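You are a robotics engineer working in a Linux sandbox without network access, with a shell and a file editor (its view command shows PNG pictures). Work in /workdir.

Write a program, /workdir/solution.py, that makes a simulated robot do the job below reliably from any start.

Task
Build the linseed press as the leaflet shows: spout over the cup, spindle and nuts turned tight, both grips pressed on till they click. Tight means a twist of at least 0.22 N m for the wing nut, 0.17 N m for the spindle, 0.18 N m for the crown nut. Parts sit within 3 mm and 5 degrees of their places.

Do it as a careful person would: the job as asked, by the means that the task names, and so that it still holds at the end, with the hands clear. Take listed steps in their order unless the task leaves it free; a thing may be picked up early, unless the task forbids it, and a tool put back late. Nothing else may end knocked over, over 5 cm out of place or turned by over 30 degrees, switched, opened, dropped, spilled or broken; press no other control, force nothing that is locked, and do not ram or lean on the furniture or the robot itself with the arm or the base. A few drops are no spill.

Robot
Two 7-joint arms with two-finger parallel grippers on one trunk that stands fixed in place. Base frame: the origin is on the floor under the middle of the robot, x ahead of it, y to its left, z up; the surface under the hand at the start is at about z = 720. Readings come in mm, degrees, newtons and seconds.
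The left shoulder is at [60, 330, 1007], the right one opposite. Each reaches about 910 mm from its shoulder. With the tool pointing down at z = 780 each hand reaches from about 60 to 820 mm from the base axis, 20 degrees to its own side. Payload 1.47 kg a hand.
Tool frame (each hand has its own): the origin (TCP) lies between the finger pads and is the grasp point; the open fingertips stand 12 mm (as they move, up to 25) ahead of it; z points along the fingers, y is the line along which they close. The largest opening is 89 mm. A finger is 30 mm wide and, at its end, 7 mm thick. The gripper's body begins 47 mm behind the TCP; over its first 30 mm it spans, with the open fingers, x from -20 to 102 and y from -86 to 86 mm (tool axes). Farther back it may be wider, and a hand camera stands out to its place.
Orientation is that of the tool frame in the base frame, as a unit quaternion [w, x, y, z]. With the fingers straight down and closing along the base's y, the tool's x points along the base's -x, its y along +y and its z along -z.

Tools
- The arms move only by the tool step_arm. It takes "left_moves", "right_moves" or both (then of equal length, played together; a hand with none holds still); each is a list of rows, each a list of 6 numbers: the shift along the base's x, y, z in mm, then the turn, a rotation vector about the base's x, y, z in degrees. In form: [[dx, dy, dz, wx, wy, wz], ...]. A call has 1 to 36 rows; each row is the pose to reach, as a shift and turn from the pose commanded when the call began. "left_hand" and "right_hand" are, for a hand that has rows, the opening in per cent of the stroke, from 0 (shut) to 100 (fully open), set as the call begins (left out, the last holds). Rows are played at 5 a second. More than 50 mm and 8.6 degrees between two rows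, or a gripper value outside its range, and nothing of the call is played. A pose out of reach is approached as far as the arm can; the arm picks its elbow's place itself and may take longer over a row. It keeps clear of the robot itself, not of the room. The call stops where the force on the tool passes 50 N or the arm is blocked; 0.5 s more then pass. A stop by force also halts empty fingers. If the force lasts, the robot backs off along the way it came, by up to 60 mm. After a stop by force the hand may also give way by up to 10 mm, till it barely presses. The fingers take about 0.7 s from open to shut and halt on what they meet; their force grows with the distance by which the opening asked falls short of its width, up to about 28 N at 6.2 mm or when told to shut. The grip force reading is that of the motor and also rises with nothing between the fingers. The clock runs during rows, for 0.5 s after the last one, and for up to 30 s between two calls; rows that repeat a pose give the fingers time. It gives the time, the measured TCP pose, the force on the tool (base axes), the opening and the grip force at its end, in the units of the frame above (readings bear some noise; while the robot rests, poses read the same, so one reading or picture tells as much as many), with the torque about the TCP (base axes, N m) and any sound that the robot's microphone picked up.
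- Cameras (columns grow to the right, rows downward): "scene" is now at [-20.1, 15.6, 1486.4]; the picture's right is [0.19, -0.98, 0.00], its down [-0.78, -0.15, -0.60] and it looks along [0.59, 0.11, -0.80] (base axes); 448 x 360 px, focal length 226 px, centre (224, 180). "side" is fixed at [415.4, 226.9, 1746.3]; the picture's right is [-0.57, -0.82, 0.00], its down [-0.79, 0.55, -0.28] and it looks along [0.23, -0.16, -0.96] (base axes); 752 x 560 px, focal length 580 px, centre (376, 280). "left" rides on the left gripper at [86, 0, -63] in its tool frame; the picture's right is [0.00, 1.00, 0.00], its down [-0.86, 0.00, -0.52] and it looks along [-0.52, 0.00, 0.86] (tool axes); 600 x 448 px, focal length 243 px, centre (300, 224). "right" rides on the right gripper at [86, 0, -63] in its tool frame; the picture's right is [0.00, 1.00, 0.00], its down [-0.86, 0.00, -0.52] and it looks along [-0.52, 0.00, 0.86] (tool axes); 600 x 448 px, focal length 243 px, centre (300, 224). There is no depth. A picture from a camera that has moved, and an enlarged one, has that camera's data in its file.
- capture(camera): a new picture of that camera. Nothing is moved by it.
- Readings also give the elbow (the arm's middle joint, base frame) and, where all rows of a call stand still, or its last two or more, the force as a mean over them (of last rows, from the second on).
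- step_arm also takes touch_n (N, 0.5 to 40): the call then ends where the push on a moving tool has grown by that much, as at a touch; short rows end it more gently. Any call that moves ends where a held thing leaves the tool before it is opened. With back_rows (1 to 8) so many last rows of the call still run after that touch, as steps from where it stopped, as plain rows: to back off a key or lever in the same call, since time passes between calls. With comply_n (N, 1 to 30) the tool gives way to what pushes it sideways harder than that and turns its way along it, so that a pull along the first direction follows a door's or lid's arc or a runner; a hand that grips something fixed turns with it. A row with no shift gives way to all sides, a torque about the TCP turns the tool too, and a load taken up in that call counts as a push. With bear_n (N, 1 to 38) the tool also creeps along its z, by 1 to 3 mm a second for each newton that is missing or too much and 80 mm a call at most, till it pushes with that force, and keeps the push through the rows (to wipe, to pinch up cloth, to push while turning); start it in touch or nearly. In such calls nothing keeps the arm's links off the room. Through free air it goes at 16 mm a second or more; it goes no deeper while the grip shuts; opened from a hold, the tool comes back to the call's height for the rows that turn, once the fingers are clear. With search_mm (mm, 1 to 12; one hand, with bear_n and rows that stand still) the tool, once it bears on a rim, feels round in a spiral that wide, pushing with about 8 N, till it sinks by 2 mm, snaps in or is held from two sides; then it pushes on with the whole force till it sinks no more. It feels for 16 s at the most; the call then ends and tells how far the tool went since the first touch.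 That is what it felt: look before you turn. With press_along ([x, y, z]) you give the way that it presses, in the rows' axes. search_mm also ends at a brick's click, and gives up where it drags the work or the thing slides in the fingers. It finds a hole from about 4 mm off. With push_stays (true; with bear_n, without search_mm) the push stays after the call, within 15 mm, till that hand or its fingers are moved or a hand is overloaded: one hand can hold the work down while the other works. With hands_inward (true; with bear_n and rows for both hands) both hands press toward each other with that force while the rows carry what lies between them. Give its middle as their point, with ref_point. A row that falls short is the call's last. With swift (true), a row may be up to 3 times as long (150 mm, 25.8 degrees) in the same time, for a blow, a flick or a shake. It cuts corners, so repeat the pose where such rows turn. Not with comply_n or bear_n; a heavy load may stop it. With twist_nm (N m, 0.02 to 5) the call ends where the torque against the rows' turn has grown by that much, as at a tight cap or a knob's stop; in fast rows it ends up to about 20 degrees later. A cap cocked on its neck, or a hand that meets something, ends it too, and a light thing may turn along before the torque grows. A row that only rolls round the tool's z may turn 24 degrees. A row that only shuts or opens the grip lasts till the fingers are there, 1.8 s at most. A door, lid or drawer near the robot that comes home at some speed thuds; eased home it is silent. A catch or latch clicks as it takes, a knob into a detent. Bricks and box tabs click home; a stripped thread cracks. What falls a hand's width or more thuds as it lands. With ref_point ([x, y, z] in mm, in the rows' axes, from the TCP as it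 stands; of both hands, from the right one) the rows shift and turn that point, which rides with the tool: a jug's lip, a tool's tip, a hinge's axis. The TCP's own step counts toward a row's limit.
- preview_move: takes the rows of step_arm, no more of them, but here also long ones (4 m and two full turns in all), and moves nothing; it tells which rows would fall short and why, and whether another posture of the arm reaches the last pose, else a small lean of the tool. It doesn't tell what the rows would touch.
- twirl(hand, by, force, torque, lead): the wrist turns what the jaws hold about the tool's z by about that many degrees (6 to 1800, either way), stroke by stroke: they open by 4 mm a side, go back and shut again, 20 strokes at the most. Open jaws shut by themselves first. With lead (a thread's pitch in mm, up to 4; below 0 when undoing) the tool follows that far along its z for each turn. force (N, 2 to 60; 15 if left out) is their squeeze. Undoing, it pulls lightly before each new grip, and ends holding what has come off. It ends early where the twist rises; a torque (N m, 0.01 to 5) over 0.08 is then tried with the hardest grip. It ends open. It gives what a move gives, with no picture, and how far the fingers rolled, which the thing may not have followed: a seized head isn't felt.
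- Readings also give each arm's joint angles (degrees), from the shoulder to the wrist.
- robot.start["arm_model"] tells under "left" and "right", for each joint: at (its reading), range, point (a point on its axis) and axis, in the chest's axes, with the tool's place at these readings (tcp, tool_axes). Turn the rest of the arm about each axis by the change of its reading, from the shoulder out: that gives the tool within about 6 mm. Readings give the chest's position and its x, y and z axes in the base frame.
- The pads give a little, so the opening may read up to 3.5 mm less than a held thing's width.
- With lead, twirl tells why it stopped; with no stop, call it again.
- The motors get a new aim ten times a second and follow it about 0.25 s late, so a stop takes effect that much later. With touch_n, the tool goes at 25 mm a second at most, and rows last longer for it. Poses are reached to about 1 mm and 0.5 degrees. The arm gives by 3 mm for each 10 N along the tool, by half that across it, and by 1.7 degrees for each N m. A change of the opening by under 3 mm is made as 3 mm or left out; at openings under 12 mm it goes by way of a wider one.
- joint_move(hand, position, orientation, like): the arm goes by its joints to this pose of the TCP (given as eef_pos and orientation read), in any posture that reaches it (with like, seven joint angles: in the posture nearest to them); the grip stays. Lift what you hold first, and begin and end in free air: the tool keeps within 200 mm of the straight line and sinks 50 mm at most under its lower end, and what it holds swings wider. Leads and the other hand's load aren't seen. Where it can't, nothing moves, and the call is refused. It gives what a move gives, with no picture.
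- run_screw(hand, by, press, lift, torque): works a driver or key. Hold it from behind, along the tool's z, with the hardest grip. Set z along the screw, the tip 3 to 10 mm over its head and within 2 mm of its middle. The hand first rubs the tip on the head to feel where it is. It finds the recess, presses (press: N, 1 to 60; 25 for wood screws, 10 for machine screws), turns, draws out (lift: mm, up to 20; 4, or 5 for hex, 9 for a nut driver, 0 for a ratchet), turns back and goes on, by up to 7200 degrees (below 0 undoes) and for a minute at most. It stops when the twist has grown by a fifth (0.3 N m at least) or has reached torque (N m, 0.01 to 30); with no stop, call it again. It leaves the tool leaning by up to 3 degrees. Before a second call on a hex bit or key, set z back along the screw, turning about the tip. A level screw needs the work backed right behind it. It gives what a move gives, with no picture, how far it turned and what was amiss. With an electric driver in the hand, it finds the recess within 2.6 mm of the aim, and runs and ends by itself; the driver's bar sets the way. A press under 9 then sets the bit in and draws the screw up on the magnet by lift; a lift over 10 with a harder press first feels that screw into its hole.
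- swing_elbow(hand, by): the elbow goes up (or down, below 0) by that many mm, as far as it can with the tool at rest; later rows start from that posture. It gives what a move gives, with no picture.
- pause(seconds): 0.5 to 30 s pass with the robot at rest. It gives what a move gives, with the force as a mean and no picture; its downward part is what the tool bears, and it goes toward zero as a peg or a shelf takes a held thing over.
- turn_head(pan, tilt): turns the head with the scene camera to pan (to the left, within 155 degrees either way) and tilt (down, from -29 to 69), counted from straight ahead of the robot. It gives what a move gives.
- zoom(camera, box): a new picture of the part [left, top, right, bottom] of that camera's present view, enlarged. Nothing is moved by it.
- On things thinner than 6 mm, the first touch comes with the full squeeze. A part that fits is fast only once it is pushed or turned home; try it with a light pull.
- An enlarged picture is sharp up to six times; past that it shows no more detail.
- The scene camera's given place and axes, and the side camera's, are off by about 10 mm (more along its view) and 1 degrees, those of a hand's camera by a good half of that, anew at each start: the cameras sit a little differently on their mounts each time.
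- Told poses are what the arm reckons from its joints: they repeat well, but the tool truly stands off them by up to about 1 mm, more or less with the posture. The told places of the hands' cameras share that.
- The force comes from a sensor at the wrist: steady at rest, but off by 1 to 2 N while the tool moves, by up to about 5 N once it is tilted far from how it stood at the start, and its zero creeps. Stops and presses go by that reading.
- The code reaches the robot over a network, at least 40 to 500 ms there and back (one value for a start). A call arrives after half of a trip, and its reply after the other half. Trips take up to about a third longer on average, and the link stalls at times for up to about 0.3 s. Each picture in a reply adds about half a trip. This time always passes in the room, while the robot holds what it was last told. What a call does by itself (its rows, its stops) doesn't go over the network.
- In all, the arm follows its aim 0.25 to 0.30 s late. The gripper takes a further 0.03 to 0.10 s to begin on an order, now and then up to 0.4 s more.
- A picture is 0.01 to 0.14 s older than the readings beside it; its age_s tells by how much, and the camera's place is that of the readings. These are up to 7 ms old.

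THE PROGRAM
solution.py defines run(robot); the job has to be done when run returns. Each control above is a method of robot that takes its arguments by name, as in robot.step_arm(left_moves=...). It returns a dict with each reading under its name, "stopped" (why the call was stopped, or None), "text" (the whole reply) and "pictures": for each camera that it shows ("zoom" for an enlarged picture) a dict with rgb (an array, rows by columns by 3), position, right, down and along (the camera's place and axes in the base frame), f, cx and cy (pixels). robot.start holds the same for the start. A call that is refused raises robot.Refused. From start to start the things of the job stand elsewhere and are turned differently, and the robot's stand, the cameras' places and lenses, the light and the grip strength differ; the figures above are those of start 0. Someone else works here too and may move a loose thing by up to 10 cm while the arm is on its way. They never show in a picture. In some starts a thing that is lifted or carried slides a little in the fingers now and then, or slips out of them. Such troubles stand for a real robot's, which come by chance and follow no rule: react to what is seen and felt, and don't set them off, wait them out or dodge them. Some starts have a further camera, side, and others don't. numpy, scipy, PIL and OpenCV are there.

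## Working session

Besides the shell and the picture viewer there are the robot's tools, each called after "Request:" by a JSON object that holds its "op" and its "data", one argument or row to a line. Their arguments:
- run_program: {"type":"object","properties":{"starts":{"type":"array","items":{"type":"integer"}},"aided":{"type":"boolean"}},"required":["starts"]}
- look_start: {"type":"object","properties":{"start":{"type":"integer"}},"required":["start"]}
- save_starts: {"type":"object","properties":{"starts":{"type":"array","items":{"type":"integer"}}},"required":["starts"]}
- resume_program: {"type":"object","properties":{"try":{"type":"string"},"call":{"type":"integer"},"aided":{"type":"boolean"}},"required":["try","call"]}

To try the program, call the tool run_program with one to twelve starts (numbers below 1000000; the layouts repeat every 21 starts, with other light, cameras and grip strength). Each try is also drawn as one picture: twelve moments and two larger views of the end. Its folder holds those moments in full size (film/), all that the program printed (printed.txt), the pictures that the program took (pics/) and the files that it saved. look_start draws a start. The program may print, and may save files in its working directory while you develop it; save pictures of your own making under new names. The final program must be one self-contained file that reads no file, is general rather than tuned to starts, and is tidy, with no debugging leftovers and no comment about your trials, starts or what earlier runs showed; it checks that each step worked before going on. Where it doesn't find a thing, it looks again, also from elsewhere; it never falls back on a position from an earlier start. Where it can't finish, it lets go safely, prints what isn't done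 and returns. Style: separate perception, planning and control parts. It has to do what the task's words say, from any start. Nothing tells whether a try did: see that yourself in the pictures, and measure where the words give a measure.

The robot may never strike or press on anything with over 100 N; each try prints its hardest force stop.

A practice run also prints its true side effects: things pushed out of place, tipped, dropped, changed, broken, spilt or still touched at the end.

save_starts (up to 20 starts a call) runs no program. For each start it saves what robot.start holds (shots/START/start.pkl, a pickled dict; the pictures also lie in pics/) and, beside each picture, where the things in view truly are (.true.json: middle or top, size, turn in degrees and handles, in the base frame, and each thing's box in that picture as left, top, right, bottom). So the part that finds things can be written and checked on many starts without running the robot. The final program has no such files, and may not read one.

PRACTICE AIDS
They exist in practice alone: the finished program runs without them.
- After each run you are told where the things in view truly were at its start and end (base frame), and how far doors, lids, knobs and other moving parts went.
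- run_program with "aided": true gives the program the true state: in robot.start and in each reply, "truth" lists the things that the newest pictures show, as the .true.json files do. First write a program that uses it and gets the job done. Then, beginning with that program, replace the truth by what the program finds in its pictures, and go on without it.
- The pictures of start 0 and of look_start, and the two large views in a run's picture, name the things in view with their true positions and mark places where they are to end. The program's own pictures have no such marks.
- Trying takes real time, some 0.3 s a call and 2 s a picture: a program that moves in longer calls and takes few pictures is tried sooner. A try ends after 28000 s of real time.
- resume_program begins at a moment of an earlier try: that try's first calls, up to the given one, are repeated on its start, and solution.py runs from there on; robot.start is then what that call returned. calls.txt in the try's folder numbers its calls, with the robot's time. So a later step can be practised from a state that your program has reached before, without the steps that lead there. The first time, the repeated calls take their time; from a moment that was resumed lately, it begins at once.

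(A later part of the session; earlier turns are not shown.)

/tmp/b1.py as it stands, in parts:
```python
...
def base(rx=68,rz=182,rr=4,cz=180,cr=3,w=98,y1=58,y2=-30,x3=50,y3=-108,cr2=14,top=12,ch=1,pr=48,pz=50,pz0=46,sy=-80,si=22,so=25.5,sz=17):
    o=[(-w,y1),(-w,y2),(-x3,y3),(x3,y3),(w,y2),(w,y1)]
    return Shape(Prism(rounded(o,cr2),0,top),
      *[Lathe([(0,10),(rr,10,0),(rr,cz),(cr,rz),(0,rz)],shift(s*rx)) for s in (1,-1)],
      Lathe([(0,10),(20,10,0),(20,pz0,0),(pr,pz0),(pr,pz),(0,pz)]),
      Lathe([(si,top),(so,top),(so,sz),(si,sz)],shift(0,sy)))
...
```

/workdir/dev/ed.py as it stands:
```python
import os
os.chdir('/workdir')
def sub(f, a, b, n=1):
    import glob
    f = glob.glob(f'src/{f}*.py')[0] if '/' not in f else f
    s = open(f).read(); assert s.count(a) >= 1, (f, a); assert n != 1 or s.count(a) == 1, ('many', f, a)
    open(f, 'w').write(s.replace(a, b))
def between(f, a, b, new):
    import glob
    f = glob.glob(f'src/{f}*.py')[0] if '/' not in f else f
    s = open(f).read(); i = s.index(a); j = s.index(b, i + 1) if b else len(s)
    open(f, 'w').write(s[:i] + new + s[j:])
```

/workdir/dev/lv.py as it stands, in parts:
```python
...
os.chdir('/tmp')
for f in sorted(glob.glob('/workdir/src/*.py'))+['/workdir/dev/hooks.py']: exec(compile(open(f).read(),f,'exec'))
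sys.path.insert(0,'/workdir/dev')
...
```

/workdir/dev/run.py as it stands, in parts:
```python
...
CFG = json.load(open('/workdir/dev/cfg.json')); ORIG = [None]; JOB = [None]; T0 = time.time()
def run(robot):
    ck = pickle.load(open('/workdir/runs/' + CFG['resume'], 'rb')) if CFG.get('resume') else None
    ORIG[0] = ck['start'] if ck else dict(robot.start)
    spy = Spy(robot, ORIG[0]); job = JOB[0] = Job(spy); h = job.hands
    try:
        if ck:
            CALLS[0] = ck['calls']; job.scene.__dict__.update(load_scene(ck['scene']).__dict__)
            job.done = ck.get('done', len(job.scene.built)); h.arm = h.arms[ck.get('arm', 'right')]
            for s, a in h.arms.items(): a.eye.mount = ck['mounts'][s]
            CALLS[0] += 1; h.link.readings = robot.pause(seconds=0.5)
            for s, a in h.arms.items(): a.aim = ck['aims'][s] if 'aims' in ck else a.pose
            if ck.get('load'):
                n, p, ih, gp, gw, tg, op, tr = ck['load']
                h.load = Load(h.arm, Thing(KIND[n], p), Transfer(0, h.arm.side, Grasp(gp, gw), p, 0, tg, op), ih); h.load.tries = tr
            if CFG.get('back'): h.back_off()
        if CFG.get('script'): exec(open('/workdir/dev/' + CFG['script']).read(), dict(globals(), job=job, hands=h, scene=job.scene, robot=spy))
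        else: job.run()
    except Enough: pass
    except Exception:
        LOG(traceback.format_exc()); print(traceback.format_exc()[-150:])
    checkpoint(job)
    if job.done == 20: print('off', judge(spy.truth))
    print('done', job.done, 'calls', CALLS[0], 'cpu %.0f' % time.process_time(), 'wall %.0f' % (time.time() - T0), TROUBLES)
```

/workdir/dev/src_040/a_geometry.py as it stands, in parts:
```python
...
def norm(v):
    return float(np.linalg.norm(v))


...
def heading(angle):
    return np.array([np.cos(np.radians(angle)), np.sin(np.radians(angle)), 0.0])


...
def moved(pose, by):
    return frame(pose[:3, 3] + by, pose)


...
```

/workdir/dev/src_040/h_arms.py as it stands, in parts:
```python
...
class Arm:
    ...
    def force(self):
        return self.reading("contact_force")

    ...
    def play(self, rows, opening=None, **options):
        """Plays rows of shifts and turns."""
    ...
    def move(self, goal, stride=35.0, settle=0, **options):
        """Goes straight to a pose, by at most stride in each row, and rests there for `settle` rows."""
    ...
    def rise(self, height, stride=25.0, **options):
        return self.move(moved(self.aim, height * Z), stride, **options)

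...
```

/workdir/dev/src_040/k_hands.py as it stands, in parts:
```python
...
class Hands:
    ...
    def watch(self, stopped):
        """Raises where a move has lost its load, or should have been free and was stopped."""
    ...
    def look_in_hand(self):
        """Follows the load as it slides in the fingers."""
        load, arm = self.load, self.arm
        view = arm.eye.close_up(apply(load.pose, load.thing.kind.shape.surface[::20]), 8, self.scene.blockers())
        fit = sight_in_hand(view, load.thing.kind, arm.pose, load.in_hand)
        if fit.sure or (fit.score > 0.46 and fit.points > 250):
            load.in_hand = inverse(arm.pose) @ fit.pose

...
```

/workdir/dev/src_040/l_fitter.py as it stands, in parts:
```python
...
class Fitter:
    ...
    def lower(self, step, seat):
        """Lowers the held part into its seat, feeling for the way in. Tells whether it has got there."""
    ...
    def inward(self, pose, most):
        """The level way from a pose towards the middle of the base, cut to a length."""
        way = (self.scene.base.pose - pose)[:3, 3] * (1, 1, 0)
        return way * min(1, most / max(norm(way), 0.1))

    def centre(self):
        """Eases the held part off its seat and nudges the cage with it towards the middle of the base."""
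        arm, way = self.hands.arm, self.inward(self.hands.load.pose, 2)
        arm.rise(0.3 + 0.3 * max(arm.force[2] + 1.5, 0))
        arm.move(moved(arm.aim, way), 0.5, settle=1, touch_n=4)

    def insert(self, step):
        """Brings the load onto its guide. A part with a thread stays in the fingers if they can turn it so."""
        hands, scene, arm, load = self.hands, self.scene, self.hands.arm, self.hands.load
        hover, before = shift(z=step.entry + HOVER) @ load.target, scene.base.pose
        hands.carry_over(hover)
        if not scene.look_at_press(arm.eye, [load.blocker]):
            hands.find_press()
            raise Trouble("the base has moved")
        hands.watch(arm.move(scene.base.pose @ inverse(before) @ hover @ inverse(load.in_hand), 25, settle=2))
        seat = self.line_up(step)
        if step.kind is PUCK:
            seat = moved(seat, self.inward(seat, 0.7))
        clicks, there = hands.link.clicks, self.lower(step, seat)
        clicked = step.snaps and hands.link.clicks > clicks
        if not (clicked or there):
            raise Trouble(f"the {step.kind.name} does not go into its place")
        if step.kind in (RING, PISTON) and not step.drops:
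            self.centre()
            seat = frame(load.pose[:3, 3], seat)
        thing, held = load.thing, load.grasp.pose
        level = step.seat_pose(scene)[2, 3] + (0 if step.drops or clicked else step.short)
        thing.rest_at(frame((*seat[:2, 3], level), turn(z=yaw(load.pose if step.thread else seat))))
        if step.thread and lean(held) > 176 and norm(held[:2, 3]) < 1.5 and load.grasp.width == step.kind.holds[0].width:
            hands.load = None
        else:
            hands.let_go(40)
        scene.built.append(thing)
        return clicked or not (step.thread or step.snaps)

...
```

View /tmp/m.png

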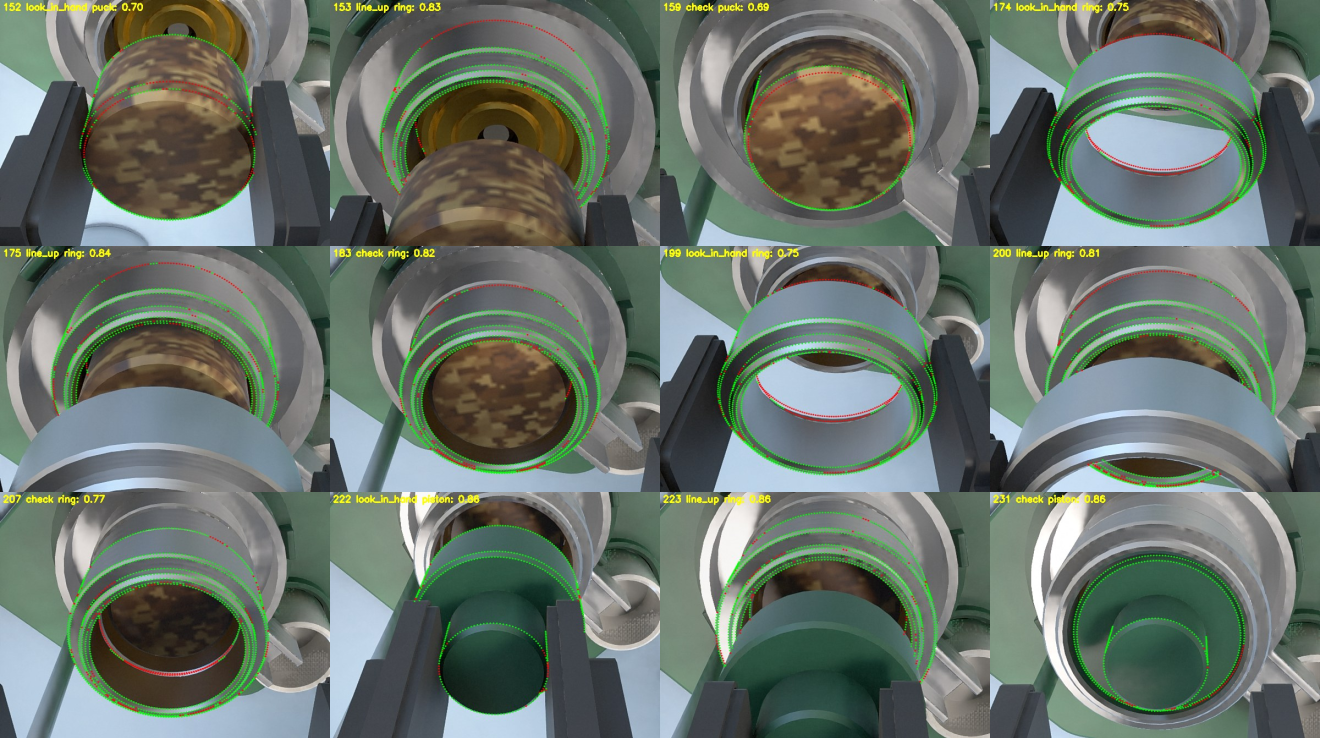

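```bash
cd /workdir; N=60 W=200 ./lg 040_start54 100 290 'FIT (line|check|look_at_press)|LOWER|search_mm|[0-9]x\[[-0-9.]+ [-0-9.]+ -?0\.\] \{touch_n: 4' | cut -c1-150;  grep TRUTH runs/040_start54/log.txt | cut -c1-110 | head -9; for r in runs/040_*; do echo $r $(./lg ${r#runs/} 0 9999 'STEP|search_mm' | awk '/STEP/{s=$4} /search_mm/{printf "%s ", s}'); done
```

```text
[101] LOWER True 2.0 (short 2)
[104] FIT check pan 0.88 n=621 at [665.6 -194.8 773.1] d [-0.1 -0. 0.9] w [0. -0.1 0.]
[118] FIT look_at_press base 0.73 n=455 at [665.2 -193.6 721.1] d [-0.5 1.2 0.6] w [0. 0. 0.2]
[121] FIT line_up pan 0.73 n=683 at [665.3 -195.5 772.9] d [-0.2 -1.1 0.7] w [0. 0. 0.]
[124] LOWER True 2.6 (short 3)
[127] FIT check plate 0.92 n=1103 at [665.8 -195.8 778.] d [0.5 -0.4 2.8] w [0.1 0. 0.]
[140] FIT look_at_press base 0.79 n=479 at [664.9 -194.3 720.6] d [-0.6 0.2 0.1] w [0. 0. -0.]
[143] FIT line_up plate 0.84 n=565 at [665.8 -195.7 777.9] d [0.7 -0.2 2.7] w [0. 0. 0.]
[146] LOWER True 4.7 (short 4.5)
[149] FIT check ring 0.83 n=1352 at [666.5 -195.5 778.2] d [0.8 0.1 3.] w [-0.1 0.4 -0.]
[199] FIT look_at_press base 0.78 n=423 at [665.6 -193.2 721.6] d [0.4 1.2 1.1] w [0. 0. -0.4]
[202] FIT line_up ring 0.81 n=1095 at [666.5 -195.7 778.1] d [0.6 -0.4 2.9] w [0. 0. 0.]
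[205] LOWER True -2.6 (short 0.0)
[208] FIT check puck 0.62 n=446 at [667. -194.8 792.5] d [1.3 0.6 5.3] w [-1.6 1.8 -0.]
[221] FIT look_at_press base 0.83 n=491 at [665.6 -196.3 720.] d [0.2 -2.3 -0.5] w [0. 0. -0.]
[224] FIT line_up ring 0.79 n=951 at [667.2 -195.3 778.1] d [1.3 0.7 2.9] w [0. 0. 0.]
[227] LOWER True -0.1 (short 0.0)
[229] 367.5 s r 6x[-1.95 0.43 0.] {touch_n: 4} -> [666.1 -194.9 821.1] F [0.5 0.1 -1.8] w 57.1 
[232] FIT check ring 0.80 n=1361 at [665.5 -194.4 796.2] d [-0.1 0.7 3.1] w [0.1 0.2 0.]
[247] FIT look_at_press base 0.63 n=300 at [665.9 -193.8 718.4] d [0.1 0.9 -2.1] w [0. 0. 0.7]
[250] FIT line_up ring 0.60 n=890 at [665.5 -195.6 792.4] d [-0.2 -0.7 -0.7] w [0. 0. 0.]
[253] 430.7 s l 2x[0. 0. 0.] {bear_n: 8 search_mm: 3 press_along: [0 0 -1]} -> [669.6 -191.0 836.7] F [1.2 0.4 5.5] M [-0.28 -0.12 0.1] w 56.9 the lef
[253] LOWER True 0.2 (short 0.0)
[255] 433.7 s l 6x[-1.98 -0.28 0.] {touch_n: 4} -> [667.9 -190.7 836.7] F [0.9 1.1 3.0] M [-0.21 -0.17 0.13] w 56.9 
[258] FIT check ring 0.89 n=1180 at [667.9 -193.7 814.] d [-0.1 -0.1 3.] w [-0.3 -0. 0.]
[272] FIT look_at_press base 0.81 n=413 at [665.8 -195.5 720.8] d [0.3 -1. 0.3] w [0. 0. -0.1]
[275] FIT line_up ring 0.79 n=1065 at [668.6 -194.3 814.7] d [0.4 -0.5 3.7] w [0. 0. 0.]
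[279] LOWER True -2.1 (short 0.0)
[281] 473.6 s r 5x[-2. -0.08 0.] {touch_n: 4} -> [668.3 -193.8 863.0] F [1.2 0.0 -3.0] w 23.5 
[284] FIT check piston 0.72 n=478 at [668. -194.1 813.4] d [0.6 0.1 2.2] w [-0. -0.4 -0.]
[897] TRUTH catch cup [ -1.1 -78.1  31. ] [735.0, 767.0] yaw 59 tilt 0
[897] TRUTH drip pan [ -1.5 -11.   61. ] [772.0, 790.0] yaw 0 tilt 0
[897] TRUTH drain plate [-1.9 -0.1 62. ] [776.0, 788.0] yaw 100 tilt 0
[897] TRUTH cage ring [-1.9 -0.1 67. ] [776.0, 798.0] yaw 85 tilt 0
[897] TRUTH cage ring [-3.9 -0.1 85. ] [794.0, 816.0] yaw -125 tilt 0
[897] TRUTH cage ring [ -2.9  -0.1 103. ] [812.0, 834.0] yaw 151 tilt 0
[897] TRUTH linseed puck [-2.8 -1.1 80. ] [788.0, 812.0] yaw -103 tilt 0
[897] TRUTH press piston [ -2.9  -0.1 110. ] [812.0, 848.0] yaw 116 tilt 0
[897] TRUTH crosshead [ -0.9  -0.  152. ] [860.0, 884.0] yaw -180 tilt 0
runs/040_start53 7 8 11 12
runs/040_start54 6 8 8 8 11 16
runs/040_start57 7 9 12 13
runs/040_start58 7 8 11 12 13 16 17
runs/040_start59 11 12 13 14 16 17 18
runs/040_start60 7 11 14
runs/040_start61 8 8 10 11 12 13 14 15 16
runs/040_start63 11 16
runs/040_start65 8 9 9 11 12 13 14 17
runs/040_start69 7 10 12 13 17
runs/040_start70 8 9 11 13 17
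runs/040_start71 7 11 12 13 17
```

```bash
cd /workdir; cat > /tmp/e2.py <<'E'
exec(open('/workdir/dev/ed.py').read())
between('l_', '    def centre(self):', '    def insert(', '''    def centre(self, hanging):
        """Eases the held part off its seat, till the force is as it was hanging, and centres the cage on the base.

        Circles that close in on the middle take up the play between the parts under it.
        """
        hands, arm, load = self.hands, self.hands.arm, self.hands.load
        for _ in range(5):
            arm.rise(0.8, settle=1)
            if arm.force[2] < hanging + 1.5:
                break
        hands.look_in_hand()
        way, rows = self.inward(load.pose, 5), np.zeros((34, 6))
        for k, row in enumerate(rows, 1):
            row[:3] = way * min(k / 6, 1) + 2 * np.clip(min(k / 6, (32 - k) / 18), 0, 1) * heading(30 * k)
        hands.watch(arm.play(rows, touch_n=7) and None)
        if norm(self.inward(load.pose, 3)) > 0.7:
            arm.move(moved(arm.aim, self.inward(load.pose, 3)), 0.5, settle=1, touch_n=4)

''')
sub('l_', '''        hands.watch(arm.play(rows, touch_n=7) and None)
''', '''        arm.play(rows, touch_n=7)
        hands.watch(None)
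''')
sub('l_', '        clicks, there = hands.link.clicks, self.lower(step, seat)\n', '        clicks, hanging = hands.link.clicks, arm.force[2]\n        there = self.lower(step, seat)\n')
sub('l_', 'self.centre()', 'self.centre(hanging)')
sub('dev/hooks.py', "    if job.done == 20: print", "    if job.done == 20 or CFG.get('judge'): print")
E
python3 /tmp/e2.py; ./mk '{"until":8,"judge":1,"resume":"040_start71/ck_159.pkl"}'; ls runs/040_start54/ck_*
```

```text
runs/040_start54/ck_104.pkl
runs/040_start54/ck_127.pkl
runs/040_start54/ck_149.pkl
runs/040_start54/ck_165.pkl
runs/040_start54/ck_208.pkl
runs/040_start54/ck_232.pkl
runs/040_start54/ck_258.pkl
runs/040_start54/ck_284.pkl
runs/040_start54/ck_315.pkl
runs/040_start54/ck_337.pkl
runs/040_start54/ck_361.pkl
runs/040_start54/ck_383.pkl
runs/040_start54/ck_406.pkl
runs/040_start54/ck_502.pkl
runs/040_start54/ck_597.pkl
runs/040_start54/ck_64.pkl
runs/040_start54/ck_680.pkl
runs/040_start54/ck_709.pkl
runs/040_start54/ck_791.pkl
runs/040_start54/ck_83.pkl
runs/040_start54/ck_834.pkl
runs/040_start54/ck_897.pklTraceback (most recent call last):
  File "/tmp/e2.py", line 27, in <module>
    sub('dev/hooks.py', "    if job.done == 20: print", "    if job.done == 20 or CFG.get('judge'): print")
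    ~~~^^^^^^^^^^^^^^^^^^^^^^^^^^^^^^^^^^^^^^^^^^^^^^^^^^^^^^^^^^^^^^^^^^^^^^^^^^^^^^^^^^^^^^^^^^^^^^^^^^^^
  File "<string>", line 6, in sub
AssertionError: ('dev/hooks.py', '    if job.done == 20: print')
```

Request:
{"op": "resume_program", "data": {
  "try": "040_start71",
  "call": 159,
  "aided": true
}}

```text
start 71: the program ran to its end; ended at 437 s after 79 calls; force stops 0; side effects: none; picture: runs/041_start71/film.png
truly, at the start (base frame, mm): press base middle [545.0, 106.0, 811.0], turned -89.0 degrees; catch cup middle [683.0, 338.0, 736.0], turned 6.0 degrees; drip pan middle [720.0, 233.0, 729.0], turned 105.0 degrees; drain plate middle [311.0, 102.0, 726.0], turned 12.0 degrees; cage ring middle [697.0, 96.0, 731.0], turned -9.0 degrees; cage ring middle [450.0, 305.0, 731.0], turned 102.0 degrees; cage ring middle [575.0, 337.0, 731.0], turned 102.0 degrees; linseed puck middle [533.0, 432.0, 732.0], turned 25.0 degrees; press piston middle [731.0, 2.0, 738.0], turned 97.0 degrees; crosshead middle [749.0, -175.0, 732.0], turned 88.0 degrees; pillar middle [677.0, -110.0, 794.0], turned -90.0 degrees; thick washer middle [354.0, -209.0, 723.0], turned -84.0 degrees; pillar middle [677.0, -230.0, 794.0], turned -90.0 degrees; thick washer middle [324.0, -90.0, 723.0], turned 164.0 degrees; turning bar middle [547.0, -144.0, 734.0], turned -85.0 degrees; wing nut middle [607.0, -78.0, 730.0], turned 113.0 degrees
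truly, at the end (base frame, mm): press base middle [545.0, 106.0, 811.0], turned -89.0 degrees; catch cup middle [492.0, 106.0, 751.0], turned -8.0 degrees; drip pan middle [559.0, 106.0, 781.0], turned -89.0 degrees; drain plate middle [570.0, 107.0, 782.0], turned -2.0 degrees; cage ring middle [570.0, 108.0, 823.0], turned -20.0 degrees; cage ring middle [570.0, 108.0, 805.0], turned 58.0 degrees; cage ring middle [570.0, 107.0, 787.0], turned 58.0 degrees; linseed puck middle [570.0, 107.0, 800.0], turned -37.0 degrees; press piston middle [570.0, 108.0, 830.0], turned 82.0 degrees; crosshead middle [749.0, -175.0, 732.0], turned 88.0 degrees; pillar middle [677.0, -110.0, 794.0], turned -90.0 degrees; thick washer middle [354.0, -209.0, 723.0], turned -84.0 degrees; pillar middle [677.0, -230.0, 794.0], turned -90.0 degrees; thick washer middle [324.0, -90.0, 723.0], turned 164.0 degrees; turning bar middle [547.0, -144.0, 734.0], turned -85.0 degrees; wing nut middle [607.0, -78.0, 730.0], turned 113.0 degrees
done 8 calls 238 cpu 11 wall 405 []
```

```bash
cd /workdir; sed -i "s/    if job.done == 20: print/    if job.done == 20 or CFG.get('judge'): print/" dev/run.py; grep -n "def centre" -A20 src/l_*.py; N=40 W=170 ./lg 041_start71 0 250 '34x|LOWER|x\[0. 0. 0.8|look_in_hand|check|touch_n: 4' | cut -c1-170; ./mk '{"until":8,"judge":1,"resume":"040_start54/ck_208.pkl"}'
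```

```text
82:    def centre(self, hanging):
83-        """Eases the held part off its seat, till the force is as it was hanging, and centres the cage on the base.
84-
85-        Circles that close in on the middle take up the play between the parts under it.
86-        """
87-        hands, arm, load = self.hands, self.hands.arm, self.hands.load
88-        for _ in range(5):
89-            arm.rise(0.8, settle=1)
90-            if arm.force[2] < hanging + 1.5:
91-                break
92-        hands.look_in_hand()
93-        way, rows = self.inward(load.pose, 5), np.zeros((34, 6))
94-        for k, row in enumerate(rows, 1):
95-            row[:3] = way * min(k / 6, 1) + 2 * np.clip(min(k / 6, (32 - k) / 18), 0, 1) * heading(30 * k)
96-        arm.play(rows, touch_n=7)
97-        hands.watch(None)
98-        if norm(self.inward(load.pose, 3)) > 0.7:
99-            arm.move(moved(arm.aim, self.inward(load.pose, 3)), 0.5, settle=1, touch_n=4)
100-
101-    def insert(self, step):
102-        """Brings the load onto its guide. A part with a thread stays in the fingers if they can turn it so."""
[175] FIT look_in_hand ring 0.75 n=1474 at [570.5 105.6 832.3] d [-0. -0.1 1.6] w [0.1 0.1 0.]
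[178] 321.4 s l 9x[-0. -0. -13.] {touch_n: 4} -> [572.6 104.5 829.7] F [-0.6 -0.2 -1.3] w 58.9 
[179] 324.4 s l 10x[-0. -0. -14.] {touch_n: 4} -> [572.8 104.3 820.0] F [-1.0 -0.1 0.4] w 58.9 [23 27 1 106 0 47 -20] STOP touch; the commanded pose now lies on the rows 
[179] LOWER True -0.2 (short 0.0)
[180] 325.7 s l 2x[0. 0. 0.8] -> [572.6 104.6 820.4] F [-0.5 -0.4 -1.4] w 58.9 
[181] FIT look_in_hand ring 0.84 n=1303 at [572.5 104.5 796.6] d [0.1 -0.1 0.2] w [-0.1 -0. -0.]
[182] 334.1 s l 34x[-2.35 2.17 0.] {touch_n: 7} -> [570.0 106.8 820.5] F [-0.3 0.0 -1.6] w 58.9 
[185] FIT check ring 0.86 n=1365 at [570.2 106.7 796.6] d [0.3 -0. 3.5] w [-0. 0.1 -0.]
[201] FIT look_in_hand ring 0.75 n=1475 at [569.7 107.1 837.2] d [-0.2 0.1 2.1] w [0.1 0.2 -0.]
[204] 372.1 s l 9x[-0. 0. -13.] {touch_n: 4} -> [570.9 106.7 837.8] F [0.0 -0.7 0.1] w 58.4 [24 25 0 106 0 49 -20] STOP touch; the commanded pose now lies on the rows lin
[204] LOWER True -0.7 (short 0.0)
[205] 373.4 s l 2x[0. 0. 0.8] -> [570.7 106.8 838.2] F [-0.2 -0.4 -1.2] w 58.4 
[206] FIT look_in_hand ring 0.81 n=1455 at [570.5 106.8 814.2] d [0.2 -0.2 0.2] w [-0.2 -0.2 0.]
[207] 381.8 s l 34x[-0.25 0.03 0.] {touch_n: 7} -> [569.7 107.1 838.5] F [-0.1 -0.6 -1.2] w 58.4 
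[208] 383.3 s l 3x[0.75 -0.27 0.] {touch_n: 4} -> [570.7 106.1 839.1] F [0.0 -0.5 -1.2] w 58.4 
[211] FIT check ring 0.79 n=1467 at [570.6 106.4 814.6] d [0.1 0.3 3.6] w [0. 0.2 -0.]
[226] FIT look_in_hand piston 0.85 n=450 at [570. 106.5 854.8] d [0. 0.1 0.9] w [-0.2 -0.1 -0.]
[229] 417.8 s l 9x[-0. 0. -13.] {touch_n: 4} -> [567.9 108.8 880.7] F [0.1 -0.8 -2.0] w 23.7 
[230] 419.1 s l 2x[-0. 0. -8.] {touch_n: 4} -> [568.0 108.9 872.6] F [-0.2 -0.5 -2.3] w 23.7 
[231] 421.5 s l 7x[-0. 0. -10.] {touch_n: 4} -> [568.4 108.9 865.8] F [-0.1 -0.4 -2.2] w 23.7 [22 17 1 116 6 38 -26] STOP touch; the commanded pose now lies on the rows l
[231] LOWER True -1.0 (short 0.0)
[232] 422.9 s l 2x[0. 0. 0.8] -> [568.5 108.9 865.9] F [-0.1 -0.6 -2.2] w 23.7 
[233] FIT look_in_hand piston 0.73 n=344 at [570.9 106. 814.4] d [0. -0.1 -0.] w [-0.7 -0.1 -0.1]
[234] 431.2 s l 34x[-0.82 1.01 0.] {touch_n: 7} -> [567.2 110.1 866.3] F [-0.3 -0.6 -2.3] w 23.7 
[235] 432.8 s l 3x[0.51 -0.65 0.] {touch_n: 4} -> [567.5 109.2 866.5] F [-0.2 -0.5 -2.3] w 23.7 
[238] FIT check piston 0.87 n=574 at [570. 107.6 814.] d [0.1 0.8 2.8] w [-0.1 -0.2 -0.]
```

Request:
{"op": "resume_program", "data": {
  "try": "040_start54",
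  "call": 208,
  "aided": true
}}

```text
start 54: the program ran to its end; ended at 509 s after 86 calls; force stops 0; side effects: none; picture: runs/042_start54/film.png
truly, at the start (base frame, mm): press base middle [704.0, -152.0, 811.0], turned -175.0 degrees; catch cup middle [462.0, 69.0, 736.0], turned -151.0 degrees; drip pan middle [722.0, 60.0, 729.0], turned -142.0 degrees; drain plate middle [360.0, 151.0, 726.0], turned -49.0 degrees; cage ring middle [365.0, -85.0, 731.0], turned 73.0 degrees; cage ring middle [756.0, 249.0, 731.0], turned 57.0 degrees; cage ring middle [479.0, -97.0, 731.0], turned -88.0 degrees; linseed puck middle [527.0, -1.0, 732.0], turned 80.0 degrees; press piston middle [371.0, -280.0, 738.0], turned -65.0 degrees; crosshead middle [653.0, -403.0, 732.0], turned -90.0 degrees; pillar middle [721.0, -336.0, 794.0], turned -91.0 degrees; thick washer middle [450.0, -436.0, 723.0], turned -84.0 degrees; pillar middle [719.0, -456.0, 794.0], turned -91.0 degrees; thick washer middle [479.0, -173.0, 723.0], turned -165.0 degrees; turning bar middle [570.0, -398.0, 734.0], turned 88.0 degrees; wing nut middle [508.0, -311.0, 730.0], turned -166.0 degrees
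truly, at the end (base frame, mm): press base middle [666.0, -170.0, 811.0], turned 178.0 degrees; catch cup middle [668.0, -117.0, 751.0], turned -123.0 degrees; drip pan middle [666.0, -184.0, 781.0], turned 178.0 degrees; drain plate middle [665.0, -196.0, 782.0], turned -79.0 degrees; cage ring middle [665.0, -194.0, 805.0], turned 60.0 degrees; cage ring middle [665.0, -194.0, 823.0], turned -29.0 degrees; cage ring middle [665.0, -195.0, 787.0], turned -90.0 degrees; linseed puck middle [665.0, -195.0, 800.0], turned 81.0 degrees; press piston middle [665.0, -194.0, 830.0], turned -66.0 degrees; crosshead middle [653.0, -403.0, 732.0], turned -90.0 degrees; pillar middle [721.0, -336.0, 794.0], turned -91.0 degrees; thick washer middle [450.0, -436.0, 723.0], turned -84.0 degrees; pillar middle [719.0, -456.0, 794.0], turned -91.0 degrees; thick washer middle [479.0, -173.0, 723.0], turned -165.0 degrees; turning bar middle [570.0, -398.0, 734.0], turned 88.0 degrees; wing nut middle [508.0, -311.0, 730.0], turned -166.0 degrees
off 1.0 0.1 1.0 1.0 0.1 1.0
done 8 calls 293 cpu 12 wall 559 []
```

```bash
cd /workdir; N=14 W=170 ./lg 040_start70 211 232 'FIT|TROUBLE|hand:|PLAN'; echo; N=24 W=170 ./lg 040_start70 0 680 'TAKE_STOCK|HINTS|spindle|TROUBLE'; echo;  N=12 W=170 ./lg 040_start69 88 125 'FIT|TROUBLE|hand:|PLAN|HINTS'; echo; N=14 W=190 ./lg 040_start53 340 362 'FIT|TROUBLE|touch|PLAN|HINTS'; echo;  N=20 W=150 ./lg 040_start54 153 180 'FIT|TROUBLE|hand:|PLAN|HINTS'; echo; N=20 W=170 ./lg 040_start58 655 690 'FIT (line|look|find|read)|TROUBLE|PLAN|HINTS'
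```

```text
[211] FIT check ring 0.82 n=1382 at [599.2 44.5 796.2] d [0.1 -0.3 3.1] w [0. 0.1 -0.]
[211] PLAN ring 0.1s (left 2.3 lean 0 0 tcp [0.0 0.0 26.0] w 58.4 from [642.0 279.0 720.0] to [599.0 45.0 811.0] 0 74.4 70.4)
[215] 374.6 s l 1x[0. 0. 0.] {hand: 100.0} -> [641.9 279.0 801.2] F [-0.3 0.0 -0.3] w 88.9 gf 0.0 
[216] FIT look_at ring 0.76 n=1285 at [640.7 278.9 722.] d [-0.9 0.2 2.] w [0. 0. 0.]
[217] 376.9 s l 2x[-0.91 0.15 -15.] {hand: 83.8} -> [641.4 278.9 786.1] F [-0.1 -0.2 -0.2] w 74.9 gf 0.0 
[219] 381.6 s l 1x[0. 0. 0.] {hand: 0.0} -> [640.6 278.8 746.2] F [-0.1 0.0 -0.4] w 0.0 gf 21.1 
[219] TROUBLE the ring is not properly between the fingers
[220] 382.9 s l 1x[0. 0. 0.] {hand: 15.8} -> [640.6 278.8 746.2] F [-0.1 0.1 -0.3] w 14.0 gf 0.0 
[225] 391.2 s l 1x[0. 0. 0.] {hand: 100.0} -> [578.4 278.9 878.9] F [-0.1 0.0 -0.5] w 88.9 gf 0.2 
[229] FIT identify ring spot [640.68 278.94 720.] NONE

[46] TAKE_STOCK {spindle: 1}
[74] TAKE_STOCK {spindle: 1}
[74] TAKE_STOCK {}
[74] PLAN spindle 1.4s (right 23.5 lean 10 10 tcp [-21.0 0.0 63.0] w 27.8 from [636.0 -121.0 724.0] to [505.0 -135.0 724.0] 80 43.8 39.8)
[219] TROUBLE the ring is not properly between the fingers
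[235] TAKE_STOCK {ring: 1}
[235] HINTS [[554.0 284.0 720.0] [853.0 197.0 720.0] [574.0 120.0 735.0]]
[598] =========== STEP 15 spindle cpu 73 wall 2310
[598] PLAN spindle 0.2s (right 21.4 lean 24 60 tcp [18.0 0.0 71.0] w 27.8 from [636.0 -121.0 724.0] to [600.0 44.0 849.0] 0 43.8 39.8)
[602] FIT look_at spindle 0.44 n=256 at [637.8 -120.3 725.3] d [1.6 -0.4 1.1] w [-0. -0. -1.1]
[602] FIT look_at spindle 0.45 n=252 at [637. -119.9 723.6] d [-1. 0.4 -1.1] w [-0.3 -0.6 -0.]
[602] TROUBLE the spindle is not where it was
[610] FIT identify spindle spot [676.34 -140.51 720.] 0.78 n=358 mid [702.33 -153.9 737.48] lean 100
[610] PLAN spindle 0.1s None
[610] PLAN spindle 1.1s (right 23.3 lean 10 10 tcp [-21.0 0.0 63.0] w 27.8 from [742.0 -175.0 745.0] to [505.0 -135.0 724.0] 80 43.8 39.8)
[613] FIT look_at spindle 0.85 n=233 at [741.7 -174.9 746.2] d [-0.1 0.7 0.8] w [0. 0. -0.2]
[613] FIT look_at spindle 0.86 n=231 at [741.7 -174.9 746.4] d [0. -0. 0.1] w [-0.1 -0.1 0.]
[621] FIT look_in_hand spindle 0.84 n=269 at [505.3 -135.1 749.8] d [0.3 -0. 0.8] w [0. 0.2 -0.]
[625] PLAN spindle 0.3s (left 10.6 lean 20 60 tcp [15.0 0.0 71.0] w 27.8 from [505.0 -135.0 724.0] to [600.0 44.0 849.0] 0 43.8 39.8)
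[630] FIT look_at spindle 0.75 n=256 at [504.7 -134.4 724.7] d [-0.3 0.2 0.5] w [0. 0. 0.5]
[630] FIT look_at spindle 0.77 n=256 at [505.2 -134.4 724.8] d [0.4 -0. -0.2] w [0. -0.4 0.]
[635] TROUBLE J was refused: it found no way there; nothing moved
[642] FIT look_in_hand spindle 0.56 n=305 at [599.3 43.6 903.6] d [-0.5 0.4 0.9] w [-0.2 -0.5 0.1]
[653] FIT reach_for spindle 0.72 n=265 at [600.9 44.1 859.8] d [0.9 -0.4 1.1] w [-0. -0.2 -0.]

[88] FIT check pan 0.76 n=846 at [625.7 -40. 773.8] d [0.8 -0.1 1.6] w [-0.3 -0.2 0.1]
[88] PLAN plate 0.3s (left 8.1 lean 0 0 tcp [0.0 0.0 25.0] w 43.2 from [492.0 275.0 720.0] to [625.0 -40.0 775.0] 0 59.2 49.2)
[92] FIT look_at plate 0.85 n=917 at [492.3 274.6 721.8] d [0.6 -0. 1.8] w [0. 0. 0.]
[93] 148.2 s l 2x[0.59 -0.03 -15.] {hand: 66.7} -> [492.5 274.5 784.5] F [0.0 -0.5 0.0] w 58.9 gf 0.0 
[95] 152.4 s l 1x[0. 0. 0.] {hand: 0.0} -> [492.4 274.4 744.6] F [-0.2 0.1 0.0] w 0.0 gf 21.6 
[95] TROUBLE the plate is not properly between the fingers
[96] 153.9 s l 1x[0. 0. 0.] {hand: 15.8} -> [492.6 274.3 745.2] F [0.1 -0.8 1.5] w 13.5 gf 0.0 
[100] 160.3 s l 1x[0. 0. 0.] {hand: 100.0} -> [430.0 274.6 867.9] F [0.2 0.2 -0.1] w 88.8 gf 0.0 
[104] FIT identify plate spot [492.27 274.59 720.] NONE
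[110] HINTS [[534.0 354.0 720.0]]
[116] FIT identify plate spot [534.26 354.3 720.] 0.84 n=1138 mid [533.42 354.52 726.08] lean 0
[116] PLAN plate 0.3s (left 8.1 lean 0 0 tcp [0.0 0.0 25.0] w 43.2 from [533.0 355.0 720.0] to [625.0 -40.0 775.0] 0 59.2 49.2)

[340] FIT check pillar 0.95 n=346 at [508.7 -32.9 735.4] d [-0.4 0.2 1.2] w [0.2 -0.2 0.]
[340] PLAN crosshead 0.1s (right 2.2 lean 0 0 tcp [0.0 0.0 30.0] w 34 from [654.0 -219.0 720.0] to [575.0 -45.0 859.0] 0 50.0 46.0)
[345] FIT look_at crosshead 0.87 n=425 at [651.5 -218.2 720.7] d [-2.4 0.5 0.7] w [0. 0. -0.2]
[347] 552.5 s r 10x[-0. 0. -40.] {touch_n: 5} -> [652.5 -217.9 761.5] F [1.0 0.2 0.8] w 49.6 [11 40 -1 95 1 45 79] STOP touch; the commanded pose now lies on the rows line as far along as th
[347] TROUBLE the fingers met something beside the crosshead
[356] FIT identify crosshead spot [651.48 -218.18 720.] NONE
[362] HINTS [[619.0 -269.0 720.0]]

[153] 249.9 s r 1x[0. 0. 0.] {hand: 100.0} -> [526.3 0.1 809.8] F [0.3 0.3 0.1] w 88.8 gf 0.1 
[154] FIT look_at puck 0.70 n=406 at [527.6 -0.4 721.3] d [1.1 -0.3 1.3] w [0. 0. 0.]
[155] 251.7 s r 2x[1.12 -0.28 -15.] {hand: 64.9} -> [527.8 -0.1 794.3] F [0.3 0.3 -0.1] w 58.1 gf 0.2 
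[157] 256.1 s r 3x[0. 0. 0.] {hand: 51.7} -> [527.5 -0.3 754.4] F [0.5 0.4 0.0] w 46.1 gf 0.1 
[158] 257.6 s r 3x[0. 0. 0.] {hand: 48.2} -> [527.5 -0.3 754.4] F [0.5 0.3 -0.2] w 42.7 gf 0.0 
[159] 258.9 s r 3x[0. 0. 0.] {hand: 44.7} -> [527.5 -0.3 754.4] F [0.4 0.3 -0.1] w 40.1 gf 0.1 
[160] 260.6 s r 3x[0. 0. 0.] {hand: 50.6} -> [527.5 -0.3 754.4] F [0.5 0.1 -0.2] w 44.9 gf 0.0 
[161] 262.0 s r 3x[0. 0. 0.] {hand: 47.1} -> [527.5 -0.3 754.4] F [0.4 0.2 -0.1] w 42.0 gf 0.1 
[162] 263.4 s r 3x[0. 0. 0.] {hand: 43.6} -> [527.5 -0.3 754.4] F [0.4 0.2 -0.2] w 38.9 gf 0.1 
[163] 265.0 s r 3x[0. 0. 0.] {hand: 49.4} -> [527.5 -0.3 754.4] F [0.4 0.3 -0.2] w 43.9 gf 0.1 
[164] 266.4 s r 3x[0. 0. 0.] {hand: 45.9} -> [527.5 -0.3 754.4] F [0.4 0.2 -0.1] w 40.8 gf 0.0 
[165] 267.8 s r 3x[0. 0. 0.] {hand: 42.5} -> [527.5 -0.3 754.4] F [0.3 0.4 -0.2] w 37.9 gf 0.0 
[165] TROUBLE the puck is not properly between the fingers
[166] 269.0 s r 1x[0. 0. 0.] {hand: 58.4} -> [527.5 -0.3 754.4] F [0.4 0.4 0.0] w 52.1 gf 0.0 
[170] 275.1 s r 1x[0. 0. 0.] {hand: 100.0} -> [473.8 -31.2 868.5] F [1.2 0.3 -0.2] M [-0.04 0.17 0.0] w 88.8 gf 0.0 
[174] FIT identify puck spot [527.57 -0.36 720.] NONE
[180] HINTS [[505.0 73.0 720.0]]

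[663] FIT look_at_press base 0.82 n=430 at [561.2 -4.2 719.9] d [-0.4 0.4 -0.6] w [0. 0. -0.]
[665] FIT look_in_hand bar 0.75 n=484 at [562.2 -4.4 960.] d [-0.1 -0.1 -0.5] w [0.1 0.2 -0.]
[666] FIT line_up guide 0.45 n=101 at [562.4 -5.1 848.8] d [0.9 -0.6 0.1] w [0. 0. 0.]
[670] FIT find_press base 0.61 n=262 at [560.4 -7.7 719.9] d [-1. -1.4 -0.6] w [0. 0. 43.9]
[671] FIT look_at_press base 0.84 n=350 at [561.3 -4.6 719.7] d [0.9 1.3 -0.8] w [0. 0. 4.1]
[671] TROUBLE the place for the bar is not clearly seen
[674] FIT look_at_press base 0.83 n=440 at [561.5 -4.5 720.2] d [0.2 0.1 -0.3] w [0. 0. -0.]
[676] FIT look_in_hand bar 0.75 n=488 at [561.2 -5. 960.2] d [0. 0. 0.1] w [0.1 -0.1 0.]
[677] FIT line_up guide 0.47 n=103 at [563.5 -5. 848.5] d [2.1 -0.5 -0.2] w [0. 0. 0.]
[684] PLAN crown nut 0.1s (left 3.3 lean 0 0 tcp [0.0 0.0 30.0] w 26.8 from [547.0 147.0 720.0] to [561.0 -5.0 928.0] 0 42.8 38.8)
[689] FIT look_at crown nut 0.86 n=229 at [544.9 147.4 721.1] d [-2.2 0.5 1.1] w [0. 0. 0.]
```

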